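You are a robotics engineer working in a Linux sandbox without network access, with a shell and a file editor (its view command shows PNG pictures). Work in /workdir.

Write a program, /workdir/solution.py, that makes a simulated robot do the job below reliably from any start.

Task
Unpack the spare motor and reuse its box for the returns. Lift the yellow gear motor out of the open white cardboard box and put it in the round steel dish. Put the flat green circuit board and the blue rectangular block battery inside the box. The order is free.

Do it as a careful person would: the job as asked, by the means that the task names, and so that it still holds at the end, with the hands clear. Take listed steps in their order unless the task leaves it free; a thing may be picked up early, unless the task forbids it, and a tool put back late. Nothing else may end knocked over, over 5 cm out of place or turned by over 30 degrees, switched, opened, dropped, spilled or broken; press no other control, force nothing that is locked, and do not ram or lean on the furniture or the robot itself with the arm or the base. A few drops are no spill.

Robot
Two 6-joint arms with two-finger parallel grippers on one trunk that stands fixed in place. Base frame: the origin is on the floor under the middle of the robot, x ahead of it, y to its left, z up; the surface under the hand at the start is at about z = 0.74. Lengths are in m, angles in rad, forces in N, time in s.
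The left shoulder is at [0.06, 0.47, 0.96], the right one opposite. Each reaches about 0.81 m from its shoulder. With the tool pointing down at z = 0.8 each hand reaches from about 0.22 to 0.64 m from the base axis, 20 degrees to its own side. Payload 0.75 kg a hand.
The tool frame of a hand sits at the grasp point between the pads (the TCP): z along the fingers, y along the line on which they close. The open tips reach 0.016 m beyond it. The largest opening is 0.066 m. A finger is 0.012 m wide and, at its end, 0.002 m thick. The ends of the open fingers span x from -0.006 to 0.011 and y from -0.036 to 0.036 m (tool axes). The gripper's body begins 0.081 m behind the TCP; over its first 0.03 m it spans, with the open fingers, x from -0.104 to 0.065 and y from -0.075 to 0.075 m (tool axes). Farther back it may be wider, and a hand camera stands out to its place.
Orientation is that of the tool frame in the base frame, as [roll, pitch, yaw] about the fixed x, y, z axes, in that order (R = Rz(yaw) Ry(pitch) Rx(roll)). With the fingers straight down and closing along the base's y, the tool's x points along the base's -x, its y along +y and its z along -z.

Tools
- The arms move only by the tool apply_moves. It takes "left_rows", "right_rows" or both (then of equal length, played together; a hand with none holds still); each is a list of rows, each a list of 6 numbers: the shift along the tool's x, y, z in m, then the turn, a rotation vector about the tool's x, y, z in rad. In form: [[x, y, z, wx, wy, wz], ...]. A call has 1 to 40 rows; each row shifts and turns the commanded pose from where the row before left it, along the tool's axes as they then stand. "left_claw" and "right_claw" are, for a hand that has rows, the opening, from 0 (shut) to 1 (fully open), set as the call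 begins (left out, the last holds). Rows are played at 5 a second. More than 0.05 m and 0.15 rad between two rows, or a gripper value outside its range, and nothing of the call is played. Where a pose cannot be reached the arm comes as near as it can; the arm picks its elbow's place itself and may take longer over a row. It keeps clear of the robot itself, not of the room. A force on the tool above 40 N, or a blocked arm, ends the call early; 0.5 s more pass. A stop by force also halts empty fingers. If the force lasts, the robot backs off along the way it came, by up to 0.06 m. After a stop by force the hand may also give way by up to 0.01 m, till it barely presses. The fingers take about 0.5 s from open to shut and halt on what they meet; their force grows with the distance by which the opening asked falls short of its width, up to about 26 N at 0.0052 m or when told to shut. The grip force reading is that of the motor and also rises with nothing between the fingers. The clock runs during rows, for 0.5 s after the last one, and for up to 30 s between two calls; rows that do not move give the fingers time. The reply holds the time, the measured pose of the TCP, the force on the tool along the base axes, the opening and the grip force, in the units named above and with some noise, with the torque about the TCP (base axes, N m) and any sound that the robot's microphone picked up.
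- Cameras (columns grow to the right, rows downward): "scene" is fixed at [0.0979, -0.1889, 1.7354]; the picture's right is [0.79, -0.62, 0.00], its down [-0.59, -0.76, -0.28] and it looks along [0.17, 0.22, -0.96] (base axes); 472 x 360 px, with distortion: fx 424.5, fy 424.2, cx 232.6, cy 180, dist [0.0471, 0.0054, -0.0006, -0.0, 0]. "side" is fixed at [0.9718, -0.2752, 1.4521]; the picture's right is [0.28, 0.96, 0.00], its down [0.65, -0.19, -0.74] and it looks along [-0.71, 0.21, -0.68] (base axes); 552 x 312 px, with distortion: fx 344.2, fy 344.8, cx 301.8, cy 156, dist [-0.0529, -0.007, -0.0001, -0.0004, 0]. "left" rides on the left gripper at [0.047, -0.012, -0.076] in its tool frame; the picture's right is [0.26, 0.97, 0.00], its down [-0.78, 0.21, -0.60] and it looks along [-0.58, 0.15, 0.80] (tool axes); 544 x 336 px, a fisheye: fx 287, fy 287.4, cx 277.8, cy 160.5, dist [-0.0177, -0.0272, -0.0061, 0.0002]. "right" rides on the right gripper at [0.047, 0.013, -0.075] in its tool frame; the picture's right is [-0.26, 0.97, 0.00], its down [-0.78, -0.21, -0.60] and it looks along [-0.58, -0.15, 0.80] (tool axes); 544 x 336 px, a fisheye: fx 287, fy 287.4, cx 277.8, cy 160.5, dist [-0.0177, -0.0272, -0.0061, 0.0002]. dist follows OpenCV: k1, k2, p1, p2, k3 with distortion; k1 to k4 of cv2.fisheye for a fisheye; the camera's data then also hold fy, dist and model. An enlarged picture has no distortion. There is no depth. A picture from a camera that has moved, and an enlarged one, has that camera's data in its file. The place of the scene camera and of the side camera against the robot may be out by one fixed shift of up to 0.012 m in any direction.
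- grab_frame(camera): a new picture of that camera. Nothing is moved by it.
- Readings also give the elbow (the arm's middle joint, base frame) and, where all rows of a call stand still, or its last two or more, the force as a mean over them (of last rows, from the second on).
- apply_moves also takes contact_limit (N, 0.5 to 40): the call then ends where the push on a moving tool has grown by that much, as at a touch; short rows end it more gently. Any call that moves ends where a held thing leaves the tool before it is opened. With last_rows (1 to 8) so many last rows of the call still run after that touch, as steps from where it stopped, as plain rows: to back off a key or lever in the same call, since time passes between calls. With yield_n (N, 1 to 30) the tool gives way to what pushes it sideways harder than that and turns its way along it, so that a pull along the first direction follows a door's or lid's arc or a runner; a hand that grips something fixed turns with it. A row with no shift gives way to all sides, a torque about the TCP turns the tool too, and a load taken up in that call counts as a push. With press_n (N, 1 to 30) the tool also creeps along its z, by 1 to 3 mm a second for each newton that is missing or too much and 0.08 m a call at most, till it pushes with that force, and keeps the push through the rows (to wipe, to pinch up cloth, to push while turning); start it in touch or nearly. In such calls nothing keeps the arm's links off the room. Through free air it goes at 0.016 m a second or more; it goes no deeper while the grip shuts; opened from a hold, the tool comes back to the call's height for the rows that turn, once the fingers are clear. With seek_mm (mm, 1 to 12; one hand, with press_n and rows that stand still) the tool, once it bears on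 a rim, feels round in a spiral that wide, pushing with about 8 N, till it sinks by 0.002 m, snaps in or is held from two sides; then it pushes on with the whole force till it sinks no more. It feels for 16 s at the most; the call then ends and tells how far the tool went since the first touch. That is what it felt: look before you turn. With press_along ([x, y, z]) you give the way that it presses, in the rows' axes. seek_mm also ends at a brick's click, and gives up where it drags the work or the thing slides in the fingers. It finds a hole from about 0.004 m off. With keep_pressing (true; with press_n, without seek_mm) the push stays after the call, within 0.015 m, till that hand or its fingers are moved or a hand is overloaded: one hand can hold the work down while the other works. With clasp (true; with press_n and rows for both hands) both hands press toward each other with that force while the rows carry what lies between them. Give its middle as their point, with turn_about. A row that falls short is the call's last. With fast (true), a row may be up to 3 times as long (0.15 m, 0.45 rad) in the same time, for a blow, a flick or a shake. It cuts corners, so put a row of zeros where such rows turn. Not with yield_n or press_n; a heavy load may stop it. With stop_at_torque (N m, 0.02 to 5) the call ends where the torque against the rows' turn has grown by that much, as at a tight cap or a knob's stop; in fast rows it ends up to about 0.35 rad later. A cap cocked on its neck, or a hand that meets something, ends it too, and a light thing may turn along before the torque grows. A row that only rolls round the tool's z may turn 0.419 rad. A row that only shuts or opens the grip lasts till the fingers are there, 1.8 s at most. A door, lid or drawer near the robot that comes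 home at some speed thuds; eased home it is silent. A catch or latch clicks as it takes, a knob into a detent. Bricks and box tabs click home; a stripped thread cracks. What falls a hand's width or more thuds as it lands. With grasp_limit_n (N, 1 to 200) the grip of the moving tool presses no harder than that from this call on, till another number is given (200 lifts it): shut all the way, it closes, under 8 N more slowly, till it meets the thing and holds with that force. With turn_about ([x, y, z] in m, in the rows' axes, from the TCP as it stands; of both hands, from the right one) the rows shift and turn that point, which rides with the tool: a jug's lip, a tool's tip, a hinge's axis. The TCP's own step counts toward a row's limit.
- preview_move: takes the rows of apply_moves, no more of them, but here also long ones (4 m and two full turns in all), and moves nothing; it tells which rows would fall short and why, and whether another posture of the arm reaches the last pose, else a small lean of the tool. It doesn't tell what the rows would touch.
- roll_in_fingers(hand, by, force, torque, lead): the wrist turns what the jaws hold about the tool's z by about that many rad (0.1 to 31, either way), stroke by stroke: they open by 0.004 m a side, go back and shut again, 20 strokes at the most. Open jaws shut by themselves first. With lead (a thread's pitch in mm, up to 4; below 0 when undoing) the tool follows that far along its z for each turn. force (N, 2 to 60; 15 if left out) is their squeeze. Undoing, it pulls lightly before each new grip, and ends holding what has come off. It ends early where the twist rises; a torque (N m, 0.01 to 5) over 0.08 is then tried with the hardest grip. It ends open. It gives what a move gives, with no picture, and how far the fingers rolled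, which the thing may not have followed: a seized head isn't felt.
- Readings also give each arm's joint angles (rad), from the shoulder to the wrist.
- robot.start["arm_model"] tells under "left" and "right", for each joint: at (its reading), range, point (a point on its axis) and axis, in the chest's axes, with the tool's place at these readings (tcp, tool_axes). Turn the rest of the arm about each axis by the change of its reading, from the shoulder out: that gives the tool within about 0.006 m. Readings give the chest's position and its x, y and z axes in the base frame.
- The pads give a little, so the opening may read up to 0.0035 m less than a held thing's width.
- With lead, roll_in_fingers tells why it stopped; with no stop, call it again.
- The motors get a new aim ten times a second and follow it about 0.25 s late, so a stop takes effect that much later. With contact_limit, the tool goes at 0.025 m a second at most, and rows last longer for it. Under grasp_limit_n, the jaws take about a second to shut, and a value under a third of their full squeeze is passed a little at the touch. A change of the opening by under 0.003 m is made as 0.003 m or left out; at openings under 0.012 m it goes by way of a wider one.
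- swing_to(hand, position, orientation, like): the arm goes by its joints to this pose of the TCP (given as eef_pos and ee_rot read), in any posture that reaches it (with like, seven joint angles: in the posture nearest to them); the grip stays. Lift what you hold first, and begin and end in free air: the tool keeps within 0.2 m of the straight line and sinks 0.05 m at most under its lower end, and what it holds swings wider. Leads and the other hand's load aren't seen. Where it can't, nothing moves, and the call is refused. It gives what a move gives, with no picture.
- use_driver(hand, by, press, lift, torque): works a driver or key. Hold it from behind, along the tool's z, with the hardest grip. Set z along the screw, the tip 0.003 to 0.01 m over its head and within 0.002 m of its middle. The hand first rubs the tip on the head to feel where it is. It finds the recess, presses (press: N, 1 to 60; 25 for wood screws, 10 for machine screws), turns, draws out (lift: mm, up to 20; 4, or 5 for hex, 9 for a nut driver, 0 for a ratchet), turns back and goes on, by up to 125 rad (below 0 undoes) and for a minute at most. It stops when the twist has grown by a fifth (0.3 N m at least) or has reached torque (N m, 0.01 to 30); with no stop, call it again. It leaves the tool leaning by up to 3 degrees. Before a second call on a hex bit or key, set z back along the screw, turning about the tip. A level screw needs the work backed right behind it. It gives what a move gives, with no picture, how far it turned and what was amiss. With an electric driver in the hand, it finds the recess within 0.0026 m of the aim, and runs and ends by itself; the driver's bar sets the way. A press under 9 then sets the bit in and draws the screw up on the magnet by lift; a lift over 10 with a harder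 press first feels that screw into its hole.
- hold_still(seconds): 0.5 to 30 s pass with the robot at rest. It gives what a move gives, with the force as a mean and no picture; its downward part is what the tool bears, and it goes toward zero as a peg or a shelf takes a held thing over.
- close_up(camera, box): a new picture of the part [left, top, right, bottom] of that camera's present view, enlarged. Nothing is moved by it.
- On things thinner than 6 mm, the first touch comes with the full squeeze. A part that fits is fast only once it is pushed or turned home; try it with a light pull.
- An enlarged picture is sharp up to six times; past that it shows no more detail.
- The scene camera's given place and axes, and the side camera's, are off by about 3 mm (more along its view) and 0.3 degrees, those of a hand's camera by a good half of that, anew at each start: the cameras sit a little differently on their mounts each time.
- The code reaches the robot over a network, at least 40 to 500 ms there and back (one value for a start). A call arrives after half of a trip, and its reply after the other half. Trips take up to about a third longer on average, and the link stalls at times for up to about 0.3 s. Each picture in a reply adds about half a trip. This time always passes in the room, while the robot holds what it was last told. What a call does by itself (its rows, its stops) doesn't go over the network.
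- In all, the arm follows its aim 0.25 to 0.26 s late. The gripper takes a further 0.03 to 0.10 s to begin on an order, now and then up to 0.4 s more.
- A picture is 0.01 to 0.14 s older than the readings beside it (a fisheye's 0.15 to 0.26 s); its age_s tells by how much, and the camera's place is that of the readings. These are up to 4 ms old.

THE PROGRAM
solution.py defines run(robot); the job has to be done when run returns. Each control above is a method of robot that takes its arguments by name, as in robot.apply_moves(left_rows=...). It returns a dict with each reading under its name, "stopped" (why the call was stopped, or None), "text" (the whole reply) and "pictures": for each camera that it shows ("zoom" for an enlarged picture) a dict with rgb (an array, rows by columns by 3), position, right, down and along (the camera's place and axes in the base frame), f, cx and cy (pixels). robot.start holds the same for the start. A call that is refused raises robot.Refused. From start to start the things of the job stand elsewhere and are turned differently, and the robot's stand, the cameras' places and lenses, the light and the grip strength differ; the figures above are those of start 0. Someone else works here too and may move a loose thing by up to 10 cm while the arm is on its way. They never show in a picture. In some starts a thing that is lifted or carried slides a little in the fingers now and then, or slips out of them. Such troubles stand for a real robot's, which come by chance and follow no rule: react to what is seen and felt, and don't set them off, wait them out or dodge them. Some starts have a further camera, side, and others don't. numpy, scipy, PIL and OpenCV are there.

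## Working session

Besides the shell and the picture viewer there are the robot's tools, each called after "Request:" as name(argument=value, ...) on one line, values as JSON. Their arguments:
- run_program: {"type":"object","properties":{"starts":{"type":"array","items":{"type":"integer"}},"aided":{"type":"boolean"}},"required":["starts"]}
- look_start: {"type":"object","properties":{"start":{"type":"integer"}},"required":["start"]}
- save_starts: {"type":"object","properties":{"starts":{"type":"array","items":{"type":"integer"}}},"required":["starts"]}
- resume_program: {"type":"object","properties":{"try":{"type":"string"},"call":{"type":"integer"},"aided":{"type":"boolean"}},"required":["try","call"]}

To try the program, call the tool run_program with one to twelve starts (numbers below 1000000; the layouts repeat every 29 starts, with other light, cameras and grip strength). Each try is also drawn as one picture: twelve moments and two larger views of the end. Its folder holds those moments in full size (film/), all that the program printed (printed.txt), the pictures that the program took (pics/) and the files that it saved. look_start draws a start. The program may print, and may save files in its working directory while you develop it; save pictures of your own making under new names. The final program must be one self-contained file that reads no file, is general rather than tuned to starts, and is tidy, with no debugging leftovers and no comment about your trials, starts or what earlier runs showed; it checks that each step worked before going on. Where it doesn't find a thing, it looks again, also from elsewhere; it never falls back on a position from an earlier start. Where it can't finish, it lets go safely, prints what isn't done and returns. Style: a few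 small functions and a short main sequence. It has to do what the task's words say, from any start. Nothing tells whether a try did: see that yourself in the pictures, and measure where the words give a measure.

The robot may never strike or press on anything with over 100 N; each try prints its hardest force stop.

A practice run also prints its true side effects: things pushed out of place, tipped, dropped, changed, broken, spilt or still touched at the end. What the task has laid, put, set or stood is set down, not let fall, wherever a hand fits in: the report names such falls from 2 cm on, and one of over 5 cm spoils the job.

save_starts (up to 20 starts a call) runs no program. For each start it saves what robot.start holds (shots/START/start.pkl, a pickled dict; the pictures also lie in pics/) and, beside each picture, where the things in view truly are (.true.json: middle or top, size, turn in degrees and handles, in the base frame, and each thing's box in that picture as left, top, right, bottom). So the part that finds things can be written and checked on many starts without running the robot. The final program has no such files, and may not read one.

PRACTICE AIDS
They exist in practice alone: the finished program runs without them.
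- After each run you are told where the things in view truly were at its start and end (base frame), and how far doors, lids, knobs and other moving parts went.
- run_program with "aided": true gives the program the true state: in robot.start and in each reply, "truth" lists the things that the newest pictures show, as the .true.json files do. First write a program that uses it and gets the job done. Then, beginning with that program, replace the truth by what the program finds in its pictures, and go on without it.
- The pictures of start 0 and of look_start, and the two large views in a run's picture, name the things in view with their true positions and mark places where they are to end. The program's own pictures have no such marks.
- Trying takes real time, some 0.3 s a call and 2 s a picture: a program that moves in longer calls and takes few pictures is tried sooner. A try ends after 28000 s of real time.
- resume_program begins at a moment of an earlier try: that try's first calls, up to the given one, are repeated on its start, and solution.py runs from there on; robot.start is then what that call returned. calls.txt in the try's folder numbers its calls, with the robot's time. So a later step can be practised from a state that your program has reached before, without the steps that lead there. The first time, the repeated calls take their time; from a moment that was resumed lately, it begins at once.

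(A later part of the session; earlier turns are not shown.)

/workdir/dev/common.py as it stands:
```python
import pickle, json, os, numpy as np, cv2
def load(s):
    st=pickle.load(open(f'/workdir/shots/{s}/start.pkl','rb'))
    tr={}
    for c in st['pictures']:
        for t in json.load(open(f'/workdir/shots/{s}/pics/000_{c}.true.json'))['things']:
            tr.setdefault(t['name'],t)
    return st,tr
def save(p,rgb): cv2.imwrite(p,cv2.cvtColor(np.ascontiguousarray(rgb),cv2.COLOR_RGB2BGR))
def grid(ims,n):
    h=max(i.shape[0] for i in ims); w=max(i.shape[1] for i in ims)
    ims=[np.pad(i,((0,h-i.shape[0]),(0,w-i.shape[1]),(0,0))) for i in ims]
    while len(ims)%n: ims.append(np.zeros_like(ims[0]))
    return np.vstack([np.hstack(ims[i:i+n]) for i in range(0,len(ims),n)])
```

```bash
cd /workdir/dev; python3 -c "
from common import *
for n in ['spares box','gear motor','foam pad','block battery','blinker kit board','steel parts dish','parts dish','spares box lid','motor axle']:
  print(n)
  for s in range(40 if n=='spares box' else 29):
    st,tr=load(s)
    if n in tr:
        t=tr[n]; print(' ',s,t.get('centre',t.get('top')),t.get('size'),t.get('yaw'),t.get('tilt'),t.get('foot_top_z'))
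"
python3 -c "
from common import *
for k in range(0,30,6):
    save(f'g{k}.png',grid([cv2.resize(load(s)[0]['pictures']['scene']['rgb'],None,fx=1.35,fy=1.35,interpolation=cv2.INTER_CUBIC) for s in range(k,k+6)],3))
"
```

```text
spares box
  0 [0.385, -0.12, 0.788] [0.11, 0.09, 0.097] 173.0 0 [0.74, 0.837]
  1 [0.37, 0.01, 0.788] [0.11, 0.09, 0.097] 19.0 0 [0.74, 0.837]
  2 [0.355, -0.091, 0.788] [0.11, 0.09, 0.097] 38.0 0 [0.74, 0.837]
  3 [0.32, 0.001, 0.788] [0.11, 0.09, 0.097] -1.0 0 [0.74, 0.837]
  4 [0.268, -0.111, 0.788] [0.11, 0.09, 0.097] -16.0 0 [0.74, 0.837]
  5 [0.303, -0.027, 0.788] [0.11, 0.09, 0.097] -89.0 0 [0.74, 0.837]
  6 [0.319, 0.033, 0.788] [0.11, 0.09, 0.097] 44.0 0 [0.74, 0.837]
  7 [0.312, -0.093, 0.788] [0.11, 0.09, 0.097] -154.0 0 [0.74, 0.837]
  8 [0.32, -0.065, 0.788] [0.11, 0.09, 0.097] -161.0 0 [0.74, 0.837]
  9 [0.395, -0.042, 0.788] [0.11, 0.09, 0.097] -114.0 0 [0.74, 0.837]
  10 [0.404, 0.007, 0.788] [0.11, 0.09, 0.097] -163.0 0 [0.74, 0.837]
  11 [0.37, -0.022, 0.788] [0.11, 0.09, 0.097] 33.0 0 [0.74, 0.837]
  12 [0.414, -0.082, 0.788] [0.11, 0.09, 0.097] 107.0 0 [0.74, 0.837]
  13 [0.324, -0.089, 0.788] [0.11, 0.09, 0.097] -45.0 0 [0.74, 0.837]
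  14 [0.413, 0.058, 0.788] [0.11, 0.09, 0.097] 90.0 0 [0.74, 0.837]
  15 [0.293, 0.039, 0.788] [0.11, 0.09, 0.097] -118.0 0 [0.74, 0.837]
  16 [0.382, -0.037, 0.788] [0.11, 0.09, 0.097] -66.0 0 [0.74, 0.837]
  17 [0.382, -0.143, 0.788] [0.11, 0.09, 0.097] 74.0 0 [0.74, 0.837]
  18 [0.294, -0.051, 0.788] [0.11, 0.09, 0.097] 139.0 0 [0.74, 0.837]
  19 [0.278, -0.047, 0.788] [0.11, 0.09, 0.097] 104.0 0 [0.74, 0.837]
  20 [0.345, -0.169, 0.788] [0.11, 0.09, 0.097] -78.0 0 [0.74, 0.837]
  21 [0.261, -0.182, 0.788] [0.11, 0.09, 0.097] -175.0 0 [0.74, 0.837]
  22 [0.293, 0.186, 0.788] [0.11, 0.09, 0.097] -29.0 0 [0.74, 0.837]
  23 [0.312, -0.067, 0.788] [0.11, 0.09, 0.097] 62.0 0 [0.74, 0.837]
  24 [0.277, -0.104, 0.788] [0.11, 0.09, 0.097] -170.0 0 [0.74, 0.837]
  25 [0.29, 0.129, 0.788] [0.11, 0.09, 0.097] 74.0 0 [0.74, 0.837]
  26 [0.336, -0.057, 0.788] [0.11, 0.09, 0.097] 70.0 0 [0.74, 0.837]
  27 [0.312, -0.073, 0.788] [0.11, 0.09, 0.097] -135.0 0 [0.74, 0.837]
  28 [0.266, 0.119, 0.788] [0.11, 0.09, 0.097] 37.0 0 [0.74, 0.837]
  29 [0.385, -0.12, 0.788] [0.11, 0.09, 0.097] 173.0 0 [0.74, 0.837]
  30 [0.37, 0.01, 0.788] [0.11, 0.09, 0.097] 19.0 0 [0.74, 0.837]
  31 [0.355, -0.091, 0.788] [0.11, 0.09, 0.097] 38.0 0 [0.74, 0.837]
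  32 [0.32, 0.001, 0.788] [0.11, 0.09, 0.097] -1.0 0 [0.74, 0.837]
  33 [0.268, -0.111, 0.788] [0.11, 0.09, 0.097] -16.0 0 [0.74, 0.837]
  34 [0.303, -0.027, 0.788] [0.11, 0.09, 0.097] -89.0 0 [0.74, 0.837]
  35 [0.319, 0.033, 0.788] [0.11, 0.09, 0.097] 44.0 0 [0.74, 0.837]
  36 [0.312, -0.093, 0.788] [0.11, 0.09, 0.097] -154.0 0 [0.74, 0.837]
  37 [0.32, -0.065, 0.788] [0.11, 0.09, 0.097] -161.0 0 [0.74, 0.837]
  38 [0.395, -0.042, 0.788] [0.11, 0.09, 0.097] -114.0 0 [0.74, 0.837]
  39 [0.404, 0.007, 0.788] [0.11, 0.09, 0.097] -163.0 0 [0.74, 0.837]
gear motor
  0 [0.383, -0.118, 0.766] [0.029, 0.071, 0.024] 173.0 0 [0.754, 0.778]
  1 [0.373, 0.009, 0.766] [0.029, 0.071, 0.024] 19.0 0 [0.754, 0.778]
  2 [0.358, -0.091, 0.766] [0.029, 0.071, 0.024] 38.0 0 [0.754, 0.778]
  3 [0.323, -0.001, 0.766] [0.029, 0.071, 0.024] -1.0 0 [0.754, 0.778]
  4 [0.27, -0.114, 0.766] [0.029, 0.071, 0.024] -16.0 0 [0.754, 0.778]
  5 [0.301, -0.03, 0.766] [0.029, 0.071, 0.024] -89.0 0 [0.754, 0.778]
  6 [0.322, 0.033, 0.766] [0.029, 0.071, 0.024] 44.0 0 [0.754, 0.778]
  7 [0.309, -0.092, 0.766] [0.029, 0.071, 0.024] -154.0 0 [0.754, 0.778]
  8 [0.317, -0.064, 0.766] [0.029, 0.071, 0.024] -161.0 0 [0.754, 0.778]
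  9 [0.392, -0.043, 0.766] [0.029, 0.071, 0.024] -114.0 0 [0.754, 0.778]
  10 [0.401, 0.008, 0.766] [0.029, 0.071, 0.024] -163.0 0 [0.754, 0.778]
  11 [0.373, -0.022, 0.766] [0.029, 0.071, 0.024] 33.0 0 [0.754, 0.778]
  12 [0.416, -0.079, 0.766] [0.029, 0.071, 0.024] 107.0 0 [0.754, 0.778]
  13 [0.324, -0.092, 0.766] [0.029, 0.071, 0.024] -45.0 0 [0.754, 0.778]
  14 [0.415, 0.061, 0.766] [0.029, 0.071, 0.024] 90.0 0 [0.754, 0.778]
  15 [0.29, 0.038, 0.766] [0.029, 0.071, 0.024] -118.0 0 [0.754, 0.778]
  16 [0.381, -0.04, 0.766] [0.029, 0.071, 0.024] -66.0 0 [0.754, 0.778]
  17 [0.385, -0.141, 0.766] [0.029, 0.071, 0.024] 74.0 0 [0.754, 0.778]
  18 [0.293, -0.048, 0.766] [0.029, 0.071, 0.024] 139.0 0 [0.754, 0.778]
  19 [0.279, -0.044, 0.766] [0.029, 0.071, 0.024] 104.0 0 [0.754, 0.778]
  20 [0.343, -0.172, 0.766] [0.029, 0.071, 0.024] -78.0 0 [0.754, 0.778]
  21 [0.258, -0.18, 0.766] [0.029, 0.071, 0.024] -175.0 0 [0.754, 0.778]
  22 [0.294, 0.183, 0.766] [0.029, 0.071, 0.024] -29.0 0 [0.754, 0.778]
  23 [0.315, -0.066, 0.766] [0.029, 0.071, 0.024] 62.0 0 [0.754, 0.778]
  24 [0.274, -0.102, 0.766] [0.029, 0.071, 0.024] -170.0 0 [0.754, 0.778]
  25 [0.293, 0.131, 0.766] [0.029, 0.071, 0.024] 74.0 0 [0.754, 0.778]
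  26 [0.339, -0.055, 0.766] [0.029, 0.071, 0.024] 70.0 0 [0.754, 0.778]
  27 [0.309, -0.073, 0.766] [0.029, 0.071, 0.024] -135.0 0 [0.754, 0.778]
  28 [0.269, 0.119, 0.766] [0.029, 0.071, 0.024] 37.0 0 [0.754, 0.778]
foam pad
  0 [0.385, -0.12, 0.748] [0.034, 0.058, 0.012] 173.0 0 [0.742, 0.754]
  1 [0.37, 0.01, 0.748] [0.034, 0.058, 0.012] 19.0 0 [0.742, 0.754]
  2 [0.355, -0.091, 0.748] [0.034, 0.058, 0.012] 38.0 0 [0.742, 0.754]
  3 [0.32, 0.001, 0.748] [0.034, 0.058, 0.012] -1.0 0 [0.742, 0.754]
  4 [0.268, -0.111, 0.748] [0.034, 0.058, 0.012] -16.0 0 [0.742, 0.754]
  5 [0.303, -0.027, 0.748] [0.034, 0.058, 0.012] -89.0 0 [0.742, 0.754]
  6 [0.319, 0.033, 0.748] [0.034, 0.058, 0.012] 44.0 0 [0.742, 0.754]
  7 [0.312, -0.093, 0.748] [0.034, 0.058, 0.012] -154.0 0 [0.742, 0.754]
  8 [0.32, -0.065, 0.748] [0.034, 0.058, 0.012] -161.0 0 [0.742, 0.754]
  9 [0.395, -0.042, 0.748] [0.034, 0.058, 0.012] -114.0 0 [0.742, 0.754]
  10 [0.404, 0.007, 0.748] [0.034, 0.058, 0.012] -163.0 0 [0.742, 0.754]
  11 [0.37, -0.022, 0.748] [0.034, 0.058, 0.012] 33.0 0 [0.742, 0.754]
  12 [0.414, -0.082, 0.748] [0.034, 0.058, 0.012] 107.0 0 [0.742, 0.754]
  13 [0.324, -0.089, 0.748] [0.034, 0.058, 0.012] -45.0 0 [0.742, 0.754]
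  14 [0.413, 0.058, 0.748] [0.034, 0.058, 0.012] 90.0 0 [0.742, 0.754]
  15 [0.293, 0.039, 0.748] [0.034, 0.058, 0.012] -118.0 0 [0.742, 0.754]
  16 [0.382, -0.037, 0.748] [0.034, 0.058, 0.012] -66.0 0 [0.742, 0.754]
  17 [0.382, -0.143, 0.748] [0.034, 0.058, 0.012] 74.0 0 [0.742, 0.754]
  18 [0.294, -0.051, 0.748] [0.034, 0.058, 0.012] 139.0 0 [0.742, 0.754]
  19 [0.278, -0.047, 0.748] [0.034, 0.058, 0.012] 104.0 0 [0.742, 0.754]
  20 [0.345, -0.169, 0.748] [0.034, 0.058, 0.012] -78.0 0 [0.742, 0.754]
  21 [0.261, -0.182, 0.748] [0.034, 0.058, 0.012] -175.0 0 [0.742, 0.754]
  22 [0.293, 0.186, 0.748] [0.034, 0.058, 0.012] -29.0 0 [0.742, 0.754]
  23 [0.312, -0.067, 0.748] [0.034, 0.058, 0.012] 62.0 0 [0.742, 0.754]
  24 [0.277, -0.104, 0.748] [0.034, 0.058, 0.012] -170.0 0 [0.742, 0.754]
  25 [0.29, 0.129, 0.748] [0.034, 0.058, 0.012] 74.0 0 [0.742, 0.754]
  26 [0.336, -0.057, 0.748] [0.034, 0.058, 0.012] 70.0 0 [0.742, 0.754]
  27 [0.312, -0.073, 0.748] [0.034, 0.058, 0.012] -135.0 0 [0.742, 0.754]
  28 [0.266, 0.119, 0.748] [0.034, 0.058, 0.012] 37.0 0 [0.742, 0.754]
block battery
  0 [0.303, -0.242, 0.764] [0.026, 0.018, 0.048] 82.0 0 [0.74, 0.788]
  1 [0.387, -0.262, 0.764] [0.026, 0.018, 0.048] -138.0 0 [0.74, 0.788]
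  2 [0.335, -0.269, 0.764] [0.026, 0.018, 0.048] 24.0 0 [0.74, 0.788]
  3 [0.344, -0.254, 0.764] [0.026, 0.018, 0.048] -87.0 0 [0.74, 0.788]
  4 [0.343, -0.247, 0.764] [0.026, 0.018, 0.048] -23.0 0 [0.74, 0.788]
  5 [0.366, -0.296, 0.764] [0.026, 0.018, 0.048] 38.0 0 [0.74, 0.788]
  6 [0.357, -0.151, 0.764] [0.026, 0.018, 0.048] 153.0 0 [0.74, 0.788]
  7 [0.249, -0.245, 0.764] [0.026, 0.018, 0.048] 64.0 0 [0.74, 0.788]
  8 [0.411, -0.326, 0.764] [0.026, 0.018, 0.048] -106.0 0 [0.74, 0.788]
  9 [0.244, -0.124, 0.764] [0.026, 0.018, 0.048] 118.0 0 [0.74, 0.788]
  10 [0.421, -0.216, 0.764] [0.026, 0.018, 0.048] 137.0 0 [0.74, 0.788]
  11 [0.367, -0.196, 0.764] [0.026, 0.018, 0.048] 0.0 0 [0.74, 0.788]
  12 [0.218, -0.228, 0.764] [0.026, 0.018, 0.048] 128.0 0 [0.74, 0.788]
  13 [0.233, -0.187, 0.764] [0.026, 0.018, 0.048] 36.0 0 [0.74, 0.788]
  14 [0.301, -0.257, 0.764] [0.026, 0.018, 0.048] -53.0 0 [0.74, 0.788]
  15 [0.23, -0.261, 0.764] [0.026, 0.018, 0.048] 82.0 0 [0.74, 0.788]
  16 [0.243, -0.25, 0.764] [0.026, 0.018, 0.048] 125.0 0 [0.74, 0.788]
  17 [0.282, -0.295, 0.764] [0.026, 0.018, 0.048] 74.0 0 [0.74, 0.788]
  18 [0.429, -0.27, 0.764] [0.026, 0.018, 0.048] 90.0 0 [0.74, 0.788]
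  19 [0.344, -0.189, 0.764] [0.026, 0.018, 0.048] -108.0 0 [0.74, 0.788]
  20 [0.288, -0.282, 0.764] [0.026, 0.018, 0.048] 130.0 0 [0.74, 0.788]
  21 [0.267, -0.363, 0.764] [0.026, 0.018, 0.048] 38.0 0 [0.74, 0.788]
  22 [0.329, -0.162, 0.764] [0.026, 0.018, 0.048] 135.0 0 [0.74, 0.788]
  23 [0.371, -0.206, 0.764] [0.026, 0.018, 0.048] -71.0 0 [0.74, 0.788]
  24 [0.318, -0.372, 0.764] [0.026, 0.018, 0.048] -49.0 0 [0.74, 0.788]
  25 [0.314, -0.197, 0.764] [0.026, 0.018, 0.048] -10.0 0 [0.74, 0.788]
  26 [0.226, -0.278, 0.764] [0.026, 0.018, 0.048] -116.0 0 [0.74, 0.788]
  27 [0.312, -0.354, 0.764] [0.026, 0.018, 0.048] -72.0 0 [0.74, 0.788]
  28 [0.404, -0.072, 0.764] [0.026, 0.018, 0.048] -73.0 0 [0.74, 0.788]
blinker kit board
  0 [0.621, -0.073, 0.746] [0.07, 0.05, 0.012] -120.0 0 [0.74, 0.752]
  1 [0.618, 0.055, 0.746] [0.07, 0.05, 0.012] 28.0 0 [0.74, 0.752]
  2 [0.506, 0.026, 0.746] [0.07, 0.05, 0.012] -163.0 0 [0.74, 0.752]
  3 [0.611, -0.053, 0.746] [0.07, 0.05, 0.012] 73.0 0 [0.74, 0.752]
  4 [0.52, -0.035, 0.746] [0.07, 0.05, 0.012] -90.0 0 [0.74, 0.752]
  5 [0.587, 0.05, 0.746] [0.07, 0.05, 0.012] 107.0 0 [0.74, 0.752]
  6 [0.612, 0.154, 0.746] [0.07, 0.05, 0.012] 154.0 0 [0.74, 0.752]
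  7 [0.599, -0.091, 0.746] [0.07, 0.05, 0.012] -10.0 0 [0.74, 0.752]
  8 [0.621, -0.062, 0.746] [0.07, 0.05, 0.012] 163.0 0 [0.74, 0.752]
  9 [0.629, -0.295, 0.746] [0.07, 0.05, 0.012] -52.0 0 [0.74, 0.752]
  10 [0.532, -0.031, 0.746] [0.07, 0.05, 0.012] -128.0 0 [0.74, 0.752]
  11 [0.57, 0.015, 0.746] [0.07, 0.05, 0.012] -90.0 0 [0.74, 0.752]
  12 [0.636, -0.281, 0.746] [0.07, 0.05, 0.012] 118.0 0 [0.74, 0.752]
  13 [0.456, -0.023, 0.746] [0.07, 0.05, 0.012] 19.0 0 [0.74, 0.752]
  14 [0.614, 0.044, 0.746] [0.07, 0.05, 0.012] -91.0 0 [0.74, 0.752]
  15 [0.579, 0.008, 0.746] [0.07, 0.05, 0.012] 160.0 0 [0.74, 0.752]
  16 [0.613, 0.059, 0.746] [0.07, 0.05, 0.012] 90.0 0 [0.74, 0.752]
  17 [0.604, -0.058, 0.746] [0.07, 0.05, 0.012] 102.0 0 [0.74, 0.752]
  18 [0.57, 0.015, 0.746] [0.07, 0.05, 0.012] -90.0 0 [0.74, 0.752]
  19 [0.552, -0.015, 0.746] [0.07, 0.05, 0.012] 100.0 0 [0.74, 0.752]
  20 [0.574, -0.058, 0.746] [0.07, 0.05, 0.012] 28.0 0 [0.74, 0.752]
  21 [0.446, -0.01, 0.746] [0.07, 0.05, 0.012] -2.0 0 [0.74, 0.752]
  22 [0.586, 0.193, 0.746] [0.07, 0.05, 0.012] 92.0 0 [0.74, 0.752]
  23 [0.631, -0.277, 0.746] [0.07, 0.05, 0.012] 57.0 0 [0.74, 0.752]
  24 [0.605, -0.173, 0.746] [0.07, 0.05, 0.012] 175.0 0 [0.74, 0.752]
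  25 [0.639, 0.149, 0.746] [0.07, 0.05, 0.012] -10.0 0 [0.74, 0.752]
  26 [0.52, -0.035, 0.746] [0.07, 0.05, 0.012] -90.0 0 [0.74, 0.752]
  27 [0.578, 0.007, 0.746] [0.07, 0.05, 0.012] -10.0 0 [0.74, 0.752]
  28 [0.636, 0.145, 0.746] [0.07, 0.05, 0.012] -113.0 0 [0.74, 0.752]
steel parts dish
  0 [0.278, 0.113, 0.761] [0.15, 0.146, 0.042] -13.0 0 [0.74, 0.782]
  1 [0.342, 0.34, 0.761] [0.15, 0.146, 0.042] -94.0 0 [0.74, 0.782]
  2 [0.302, 0.16, 0.761] [0.15, 0.146, 0.042] 164.0 0 [0.74, 0.782]
  3 [0.303, 0.241, 0.761] [0.15, 0.146, 0.042] -83.0 0 [0.74, 0.782]
  4 [0.272, 0.09, 0.761] [0.15, 0.146, 0.042] -129.0 0 [0.74, 0.782]
  5 [0.283, 0.261, 0.761] [0.15, 0.146, 0.042] -173.0 0 [0.74, 0.782]
  6 [0.311, 0.296, 0.761] [0.15, 0.146, 0.042] -173.0 0 [0.74, 0.782]
  7 [0.263, 0.114, 0.761] [0.15, 0.146, 0.042] 178.0 0 [0.74, 0.782]
  8 [0.287, 0.143, 0.761] [0.15, 0.146, 0.042] 69.0 0 [0.74, 0.782]
  9 [0.531, 0.137, 0.761] [0.15, 0.146, 0.042] -117.0 0 [0.74, 0.782]
  10 [0.36, 0.177, 0.761] [0.15, 0.146, 0.042] -82.0 0 [0.74, 0.782]
  11 [0.282, 0.245, 0.761] [0.15, 0.146, 0.042] -71.0 0 [0.74, 0.782]
  13 [0.282, 0.227, 0.761] [0.15, 0.146, 0.042] 9.0 0 [0.74, 0.782]
  14 [0.312, 0.313, 0.761] [0.15, 0.146, 0.042] 38.0 0 [0.74, 0.782]
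  15 [0.252, 0.235, 0.761] [0.15, 0.146, 0.042] 152.0 0 [0.74, 0.782]
  16 [0.358, 0.242, 0.761] [0.15, 0.146, 0.042] 5.0 0 [0.74, 0.782]
  17 [0.305, 0.137, 0.761] [0.15, 0.146, 0.042] 15.0 0 [0.74, 0.782]
  18 [0.274, 0.268, 0.761] [0.15, 0.146, 0.042] 89.0 0 [0.74, 0.782]
  19 [0.322, 0.122, 0.761] [0.15, 0.146, 0.042] -168.0 0 [0.74, 0.782]
  20 [0.268, 0.07, 0.761] [0.15, 0.146, 0.042] 175.0 0 [0.74, 0.782]
  21 [0.293, 0.145, 0.761] [0.15, 0.146, 0.042] -162.0 0 [0.74, 0.782]
  22 [0.281, 0.455, 0.761] [0.15, 0.146, 0.042] 102.0 0 [0.74, 0.782]
  24 [0.352, 0.117, 0.761] [0.15, 0.146, 0.042] -23.0 0 [0.74, 0.782]
  25 [0.342, 0.37, 0.761] [0.15, 0.146, 0.042] -105.0 0 [0.74, 0.782]
  26 [0.285, 0.129, 0.761] [0.15, 0.146, 0.042] 131.0 0 [0.74, 0.782]
  27 [0.29, 0.128, 0.761] [0.15, 0.146, 0.042] -32.0 0 [0.74, 0.782]
  28 [0.349, 0.377, 0.761] [0.15, 0.146, 0.042] -24.0 0 [0.74, 0.782]
parts dish
  0 [0.278, 0.113, 0.754] [0.094, 0.094] -13.0 None None
  1 [0.342, 0.34, 0.754] [0.094, 0.094] -94.0 None None
  2 [0.302, 0.16, 0.754] [0.094, 0.094] 164.0 None None
  3 [0.303, 0.241, 0.754] [0.094, 0.094] -83.0 None None
  4 [0.272, 0.09, 0.754] [0.094, 0.094] -129.0 None None
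  5 [0.283, 0.261, 0.754] [0.094, 0.094] -173.0 None None
  6 [0.311, 0.296, 0.754] [0.094, 0.094] -173.0 None None
  7 [0.263, 0.114, 0.754] [0.094, 0.094] 178.0 None None
  8 [0.287, 0.143, 0.754] [0.094, 0.094] 69.0 None None
  9 [0.531, 0.137, 0.754] [0.094, 0.094] -117.0 None None
  10 [0.36, 0.177, 0.754] [0.094, 0.094] -82.0 None None
  11 [0.282, 0.245, 0.754] [0.094, 0.094] -71.0 None None
  12 [0.544, 0.141, 0.754] [0.094, 0.094] 98.0 None None
  13 [0.282, 0.227, 0.754] [0.094, 0.094] 9.0 None None
  14 [0.312, 0.313, 0.754] [0.094, 0.094] 38.0 None None
  15 [0.252, 0.235, 0.754] [0.094, 0.094] 152.0 None None
  16 [0.358, 0.242, 0.754] [0.094, 0.094] 5.0 None None
  17 [0.305, 0.137, 0.754] [0.094, 0.094] 15.0 None None
  18 [0.274, 0.268, 0.754] [0.094, 0.094] 89.0 None None
  19 [0.322, 0.122, 0.754] [0.094, 0.094] -168.0 None None
  20 [0.268, 0.07, 0.754] [0.094, 0.094] 175.0 None None
  21 [0.293, 0.145, 0.754] [0.094, 0.094] -162.0 None None
  22 [0.281, 0.455, 0.754] [0.094, 0.094] 102.0 None None
  23 [0.587, 0.147, 0.754] [0.094, 0.094] -4.0 None None
  24 [0.352, 0.117, 0.754] [0.094, 0.094] -23.0 None None
  25 [0.342, 0.37, 0.754] [0.094, 0.094] -105.0 None None
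  26 [0.285, 0.129, 0.754] [0.094, 0.094] 131.0 None None
  27 [0.29, 0.128, 0.754] [0.094, 0.094] -32.0 None None
  28 [0.349, 0.377, 0.754] [0.094, 0.094] -24.0 None None
spares box lid
  6 [0.33, -0.3, 0.744] [0.11, 0.09, 0.008] -90.0 0 [0.74, 0.748]
  15 [0.28, -0.45, 0.744] [0.11, 0.09, 0.008] -90.0 0 [0.74, 0.748]
  16 [0.33, -0.4, 0.744] [0.11, 0.09, 0.008] -90.0 0 [0.74, 0.748]
  25 [0.33, -0.3, 0.744] [0.11, 0.09, 0.008] -90.0 0 [0.74, 0.748]
motor axle
  4 [0.276, -0.136, 0.763] None None None None
  5 [0.281, -0.042, 0.763] None None None None
  8 [0.299, -0.049, 0.763] None None None None
  18 [0.297, -0.025, 0.763] None None None None
  22 [0.295, 0.159, 0.763] None None None None
  24 [0.258, -0.085, 0.763] None None None None
```

View /workdir/dev/g0.png

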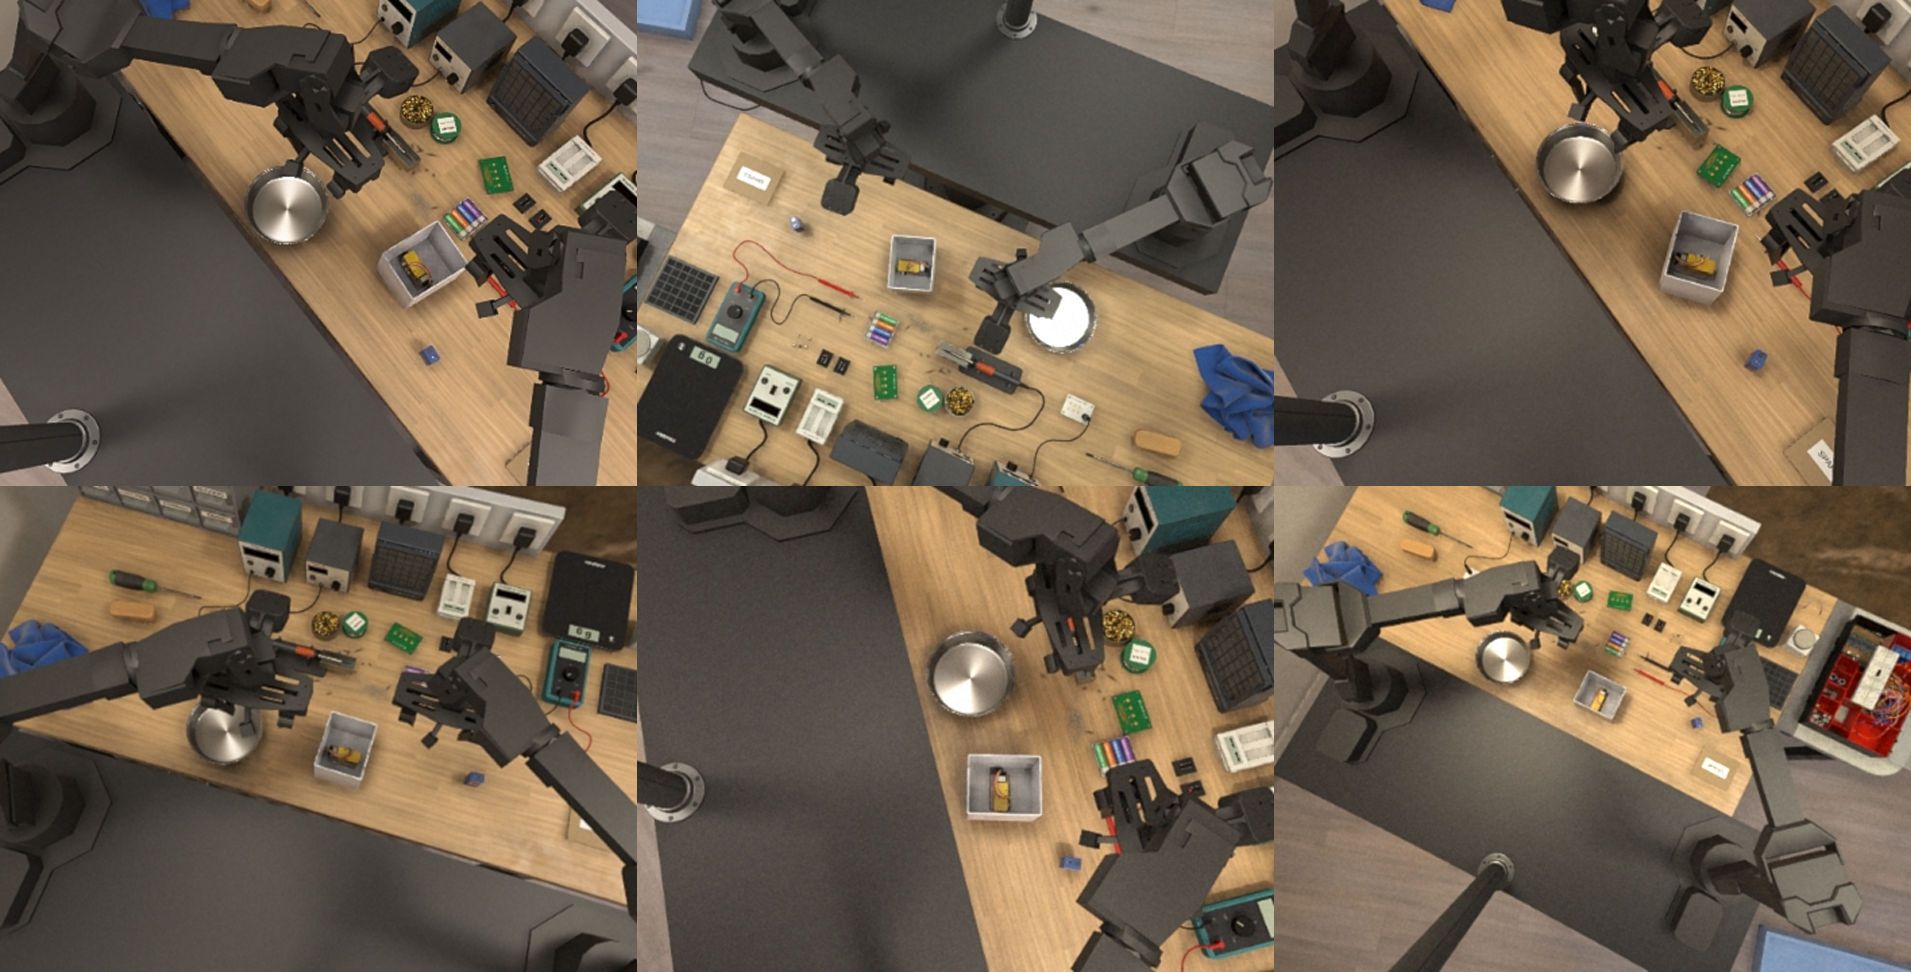

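View /workdir/dev/g6.png

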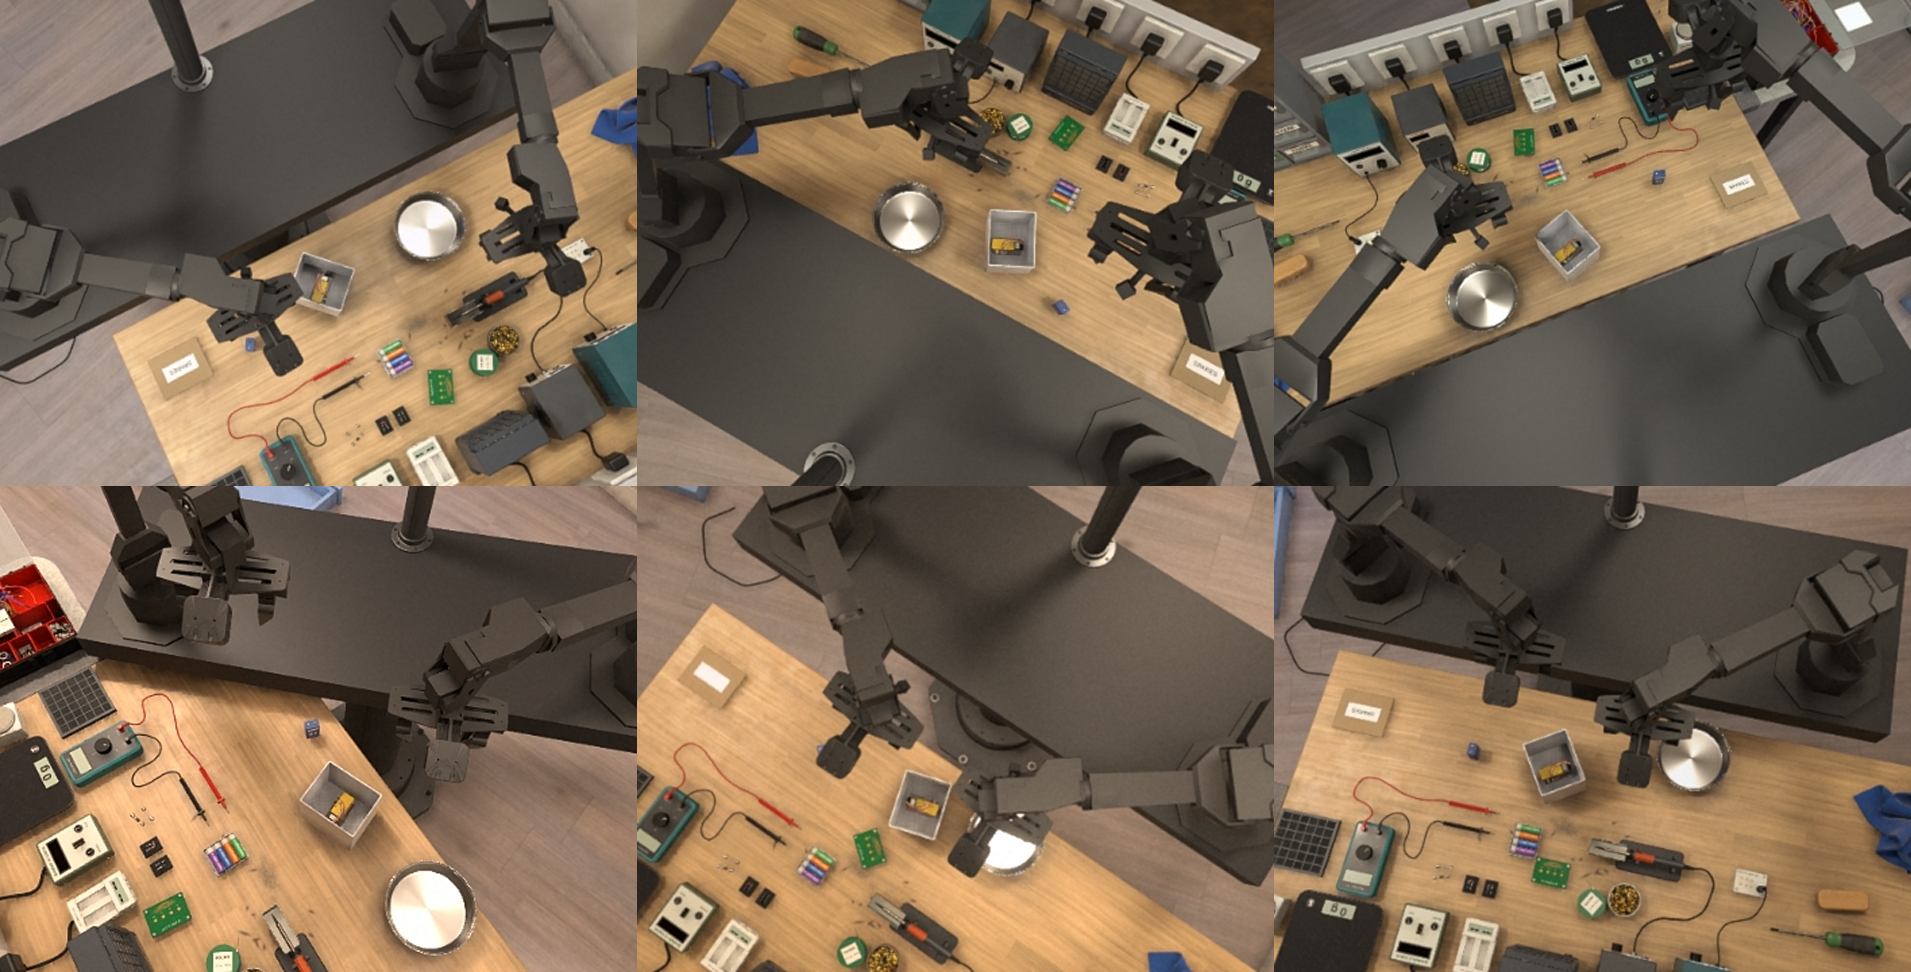

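```bash
cd /workdir/dev; python3 -c "
from common import *
ims=[]
for s in [0,4,9]:
    st=load(s)[0]
    for c in ['left','right','side']: ims.append(st['pictures'][c]['rgb'])
save('h.png',grid(ims,3))
for s in range(0,40,3):
    st=load(s)[0]
    p=st['pictures']
    print(s,p['side']['position'],p['side']['f'],p['side']['rgb'].shape,p['left']['f'],p['left']['cx'],p['left']['cy'],p['left']['dist'],p['left']['rgb'].shape, st['chest position'], st['arm_model']['left']['point'][0])
"
```

```text
0 [ 0.9718 -0.2752  1.4521] 344.2 (312, 552, 3) 287.0 277.8 160.5 [-0.0177 -0.0272 -0.0061  0.0002] (336, 544, 3) [0.0002, 0.0002, 0.96] [0.06, 0.47, -0.0481]
3 [ 0.7606 -0.3324  1.5919] 324.3 (312, 552, 3) 287.0 277.8 160.5 [-0.0177 -0.0272 -0.0061  0.0002] (336, 544, 3) [0.0, 0.0001, 0.9599] [0.06, 0.47, -0.048]
6 [-0.0588  0.3686  1.5922] 430.7 (312, 552, 3) 287.0 277.8 160.5 [-0.0177 -0.0272 -0.0061  0.0002] (336, 544, 3) [-0.0001, 0.0002, 0.96] [0.06, 0.47, -0.048]
9 [0.7134 0.5169 1.5178] 345.5 (312, 552, 3) 287.0 277.8 160.5 [-0.0177 -0.0272 -0.0061  0.0002] (336, 544, 3) [-0.0001, -0.0, 0.96] [0.06, 0.47, -0.048]
12 [0.7322 0.4342 1.5705] 351.5 (312, 552, 3) 287.0 277.8 160.5 [-0.0177 -0.0272 -0.0061  0.0002] (336, 544, 3) [-0.0001, 0.0, 0.9601] [0.06, 0.47, -0.0481]
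15 [0.6314 0.6273 1.912 ] 439.7 (312, 552, 3) 287.0 277.8 160.5 [-0.0177 -0.0272 -0.0061  0.0002] (336, 544, 3) [-0.0002, 0.0, 0.9599] [0.06, 0.47, -0.048]
18 [ 0.9922 -0.0628  1.441 ] 356.9 (312, 552, 3) 287.0 277.8 160.5 [-0.0177 -0.0272 -0.0061  0.0002] (336, 544, 3) [-0.0, 0.0, 0.96] [0.06, 0.47, -0.048]
21 [ 1.0972 -0.4     1.6938] 439.7 (312, 552, 3) 287.0 277.8 160.5 [-0.0177 -0.0272 -0.0061  0.0002] (336, 544, 3) [0.0002, 0.0, 0.96] [0.06, 0.47, -0.0481]
24 [0.6212 0.4682 1.488 ] 408.8 (312, 552, 3) 287.0 277.8 160.5 [-0.0177 -0.0272 -0.0061  0.0002] (336, 544, 3) [-0.0001, -0.0, 0.96] [0.06, 0.47, -0.0481]
27 [0.6    0.505  1.4915] 396.5 (312, 552, 3) 287.0 277.8 160.5 [-0.0177 -0.0272 -0.0061  0.0002] (336, 544, 3) [0.0, 0.0002, 0.9599] [0.06, 0.47, -0.048]
30 [ 0.7238 -0.3601  1.6216] 356.5 (312, 552, 3) 287.0 277.8 160.5 [-0.0177 -0.0272 -0.0061  0.0002] (336, 544, 3) [0.0, -0.0002, 0.9599] [0.06, 0.47, -0.0481]
33 [ 0.8589 -0.3671  1.8789] 439.7 (312, 552, 3) 287.0 277.8 160.5 [-0.0177 -0.0272 -0.0061  0.0002] (336, 544, 3) [0.0002, 0.0001, 0.9598] [0.06, 0.47, -0.048]
36 [0.8552 0.2298 1.522 ] 388.0 (312, 552, 3) 287.0 277.8 160.5 [-0.0177 -0.0272 -0.0061  0.0002] (336, 544, 3) [-0.0001, 0.0, 0.9602] [0.06, 0.47, -0.048]
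39 [ 0.9607 -0.0672  1.3853] 360.8 (312, 552, 3) 287.0 277.8 160.5 [-0.0177 -0.0272 -0.0061  0.0002] (336, 544, 3) [-0.0, -0.0, 0.9597] [0.06, 0.47, -0.0481]
```

View /workdir/dev/h.png

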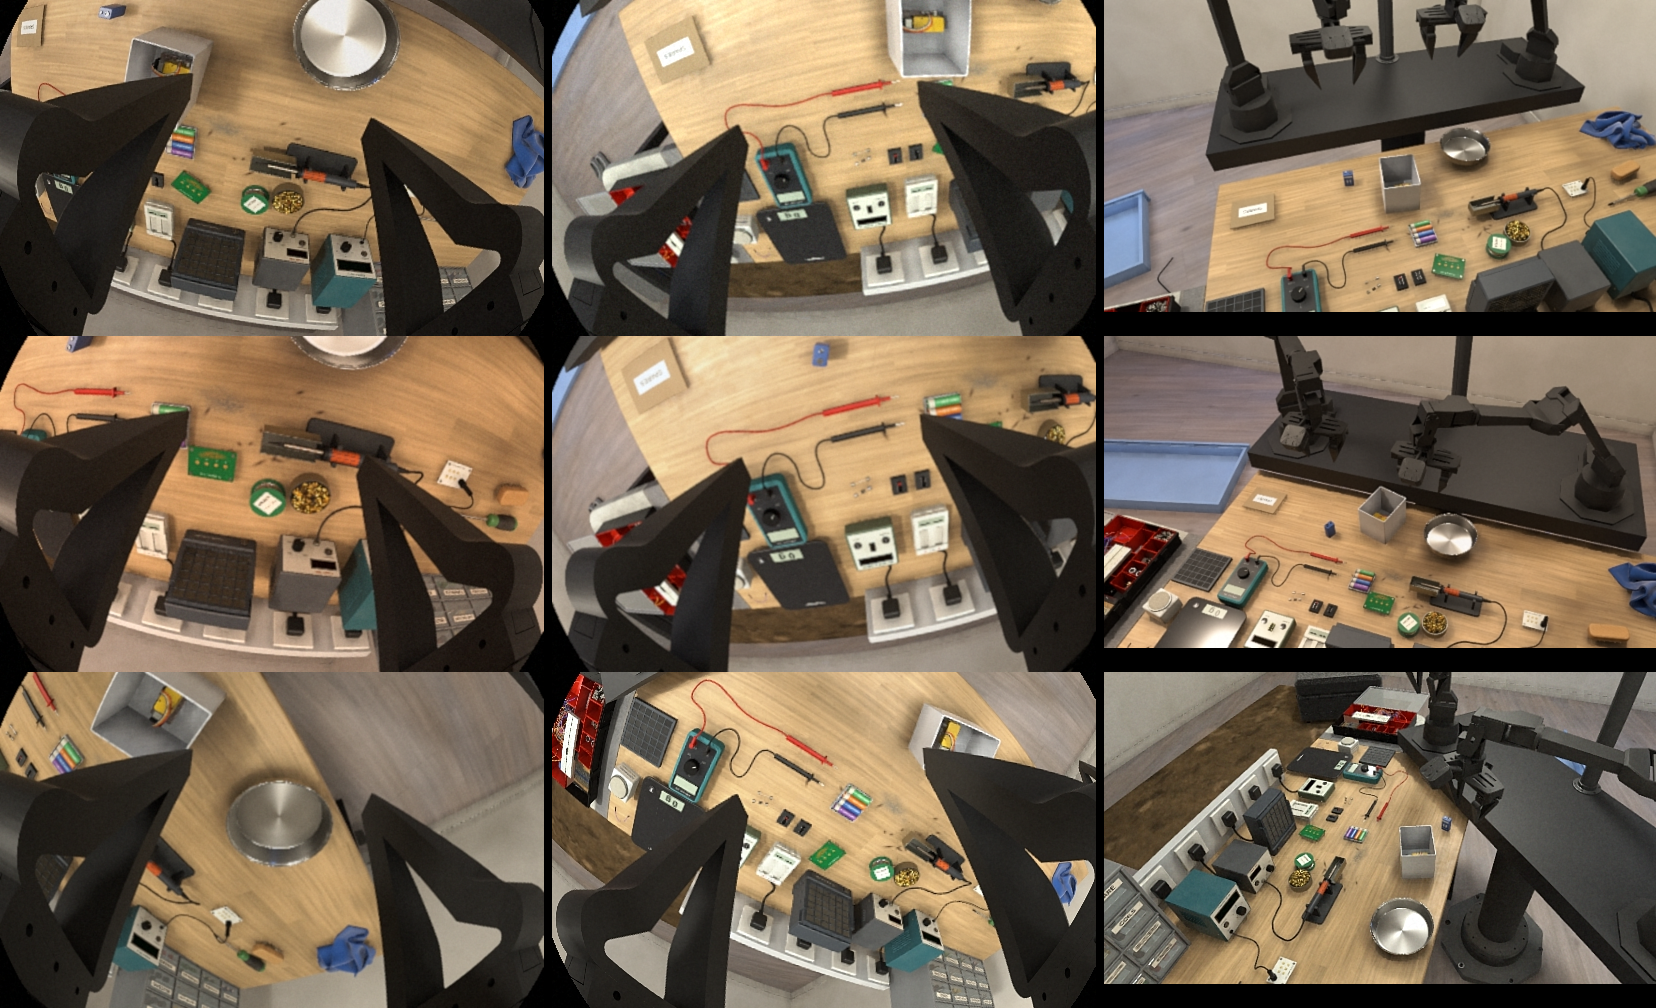

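```bash
cd /workdir; cat > solution.py <<'EOF'
import pickle, numpy as np, cv2
from scipy.spatial.transform import Rotation as Rot
np.set_printoptions(precision=4, suppress=True)
LOG=[]
def project(p, P):
    d=np.atleast_2d(P)-p['position']
    x=d@p['right']/(d@p['along']); y=d@p['down']/(d@p['along'])
    return np.c_[p['cx']+p['f']*x, p['cy']+p['f']*y]
def pose(r,h): return np.array(r[h+'_eef_pos']), Rot.from_euler('xyz',r[h+'_ee_rot'])
def down(yaw): return Rot.from_euler('xyz',[np.pi,0,np.pi+yaw])
def rows_to(p0,R0,p1,R1,step=0.04,astep=0.13):
    rv=(R0.inv()*R1).as_rotvec(); n=max(1,int(np.ceil(max(np.linalg.norm(p1-p0)/step,np.linalg.norm(rv)/astep))))
    rows=[]
    for i in range(n):
        R=R0*Rot.from_rotvec(rv*i/n)
        rows.append([*R.inv().apply((p1-p0)/n),*(rv/n)])
    return [[float(v) for v in r] for r in rows]
def run(robot):
    s=robot.start
    tr={t['name']:t for t in s['truth']} if isinstance(s['truth'],list) else s['truth']
    print(type(s['truth']), list(tr)[:30])
    print([m for m in dir(robot) if not m.startswith('_')])
    cmd={h:pose(s,h) for h in ('left','right')}
    def go(h,p,R,**k):
        p=np.array(p,float)
        r=robot.apply_moves(**{h+'_rows':rows_to(*cmd[h],p,R)},**k)
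        cmd[h]=(p,R); q,Q=pose(r,h)
        print(h,'to',p,'err',(q-p)*1000,np.degrees((Q*R.inv()).as_rotvec()),r['stopped'],r['t'],r[h+'_ft_force'],list(r.get('pictures',{})))
        LOG.append(('go',h,p,R.as_matrix(),r)); return r
    def zoom(cam,P,half):
        u,v=project(s['pictures'][cam],np.array(P))[0]
        r=robot.close_up(camera=cam,box=[int(u-half),int(v-half*.75),int(u+half),int(v+half*.75)])
        z=r['pictures']['zoom']; print('zoom',cam,{k:(v.shape if k=='rgb' else v) for k,v in z.items()}); LOG.append(('zoom',cam,r)); return r
    r=go('left',[0.3,0.35,1.05],down(0))
    print(r['text'])
    go('right',[0.3,-0.42,1.05],down(0))
    for cam in ('scene','side'):
        for n in ('gear motor','blinker kit board','block battery','parts dish'):
            t=tr[n]; r=zoom(cam,t.get('centre',t.get('top')),45)
    print(r['text'])
    b=np.array(tr['blinker kit board']['centre'])
    go('right',[b[0],b[1],0.95],down(0))
    go('right',[b[0],b[1],0.86],down(0))
    LOG.append(('grab',robot.grab_frame(camera='right')))
    go('right',[b[0],b[1],0.80],down(0))
    LOG.append(('grab',robot.grab_frame(camera='right')))
    LOG.append(('zoom','right',robot.close_up(camera='right',box=[180,20,400,200])))
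    go('right',[b[0],b[1],0.95],down(0))
    b=np.array(tr['block battery']['centre'])
    go('right',[b[0],b[1],0.95],down(0))
    go('right',[b[0],b[1],0.84],down(0))
    LOG.append(('grab',robot.grab_frame(camera='right')))
    go('right',[b[0],b[1],0.95],down(0))
    b=np.array(tr['gear motor']['centre'])
    go('right',[b[0],b[1],0.95],down(1.45))
    LOG.append(('grab',robot.grab_frame(camera='right')))
    go('right',[b[0],b[1],0.88],down(1.45))
    LOG.append(('grab',robot.grab_frame(camera='right')))
    zoom('side',[b[0],b[1],0.92],60)
    go('right',[b[0],b[1],0.95],down(0))
    zoom('side',[b[0],b[1],0.99],60)
    pickle.dump(LOG,open('log.pkl','wb'))
EOF
```

```text
(no output)
```

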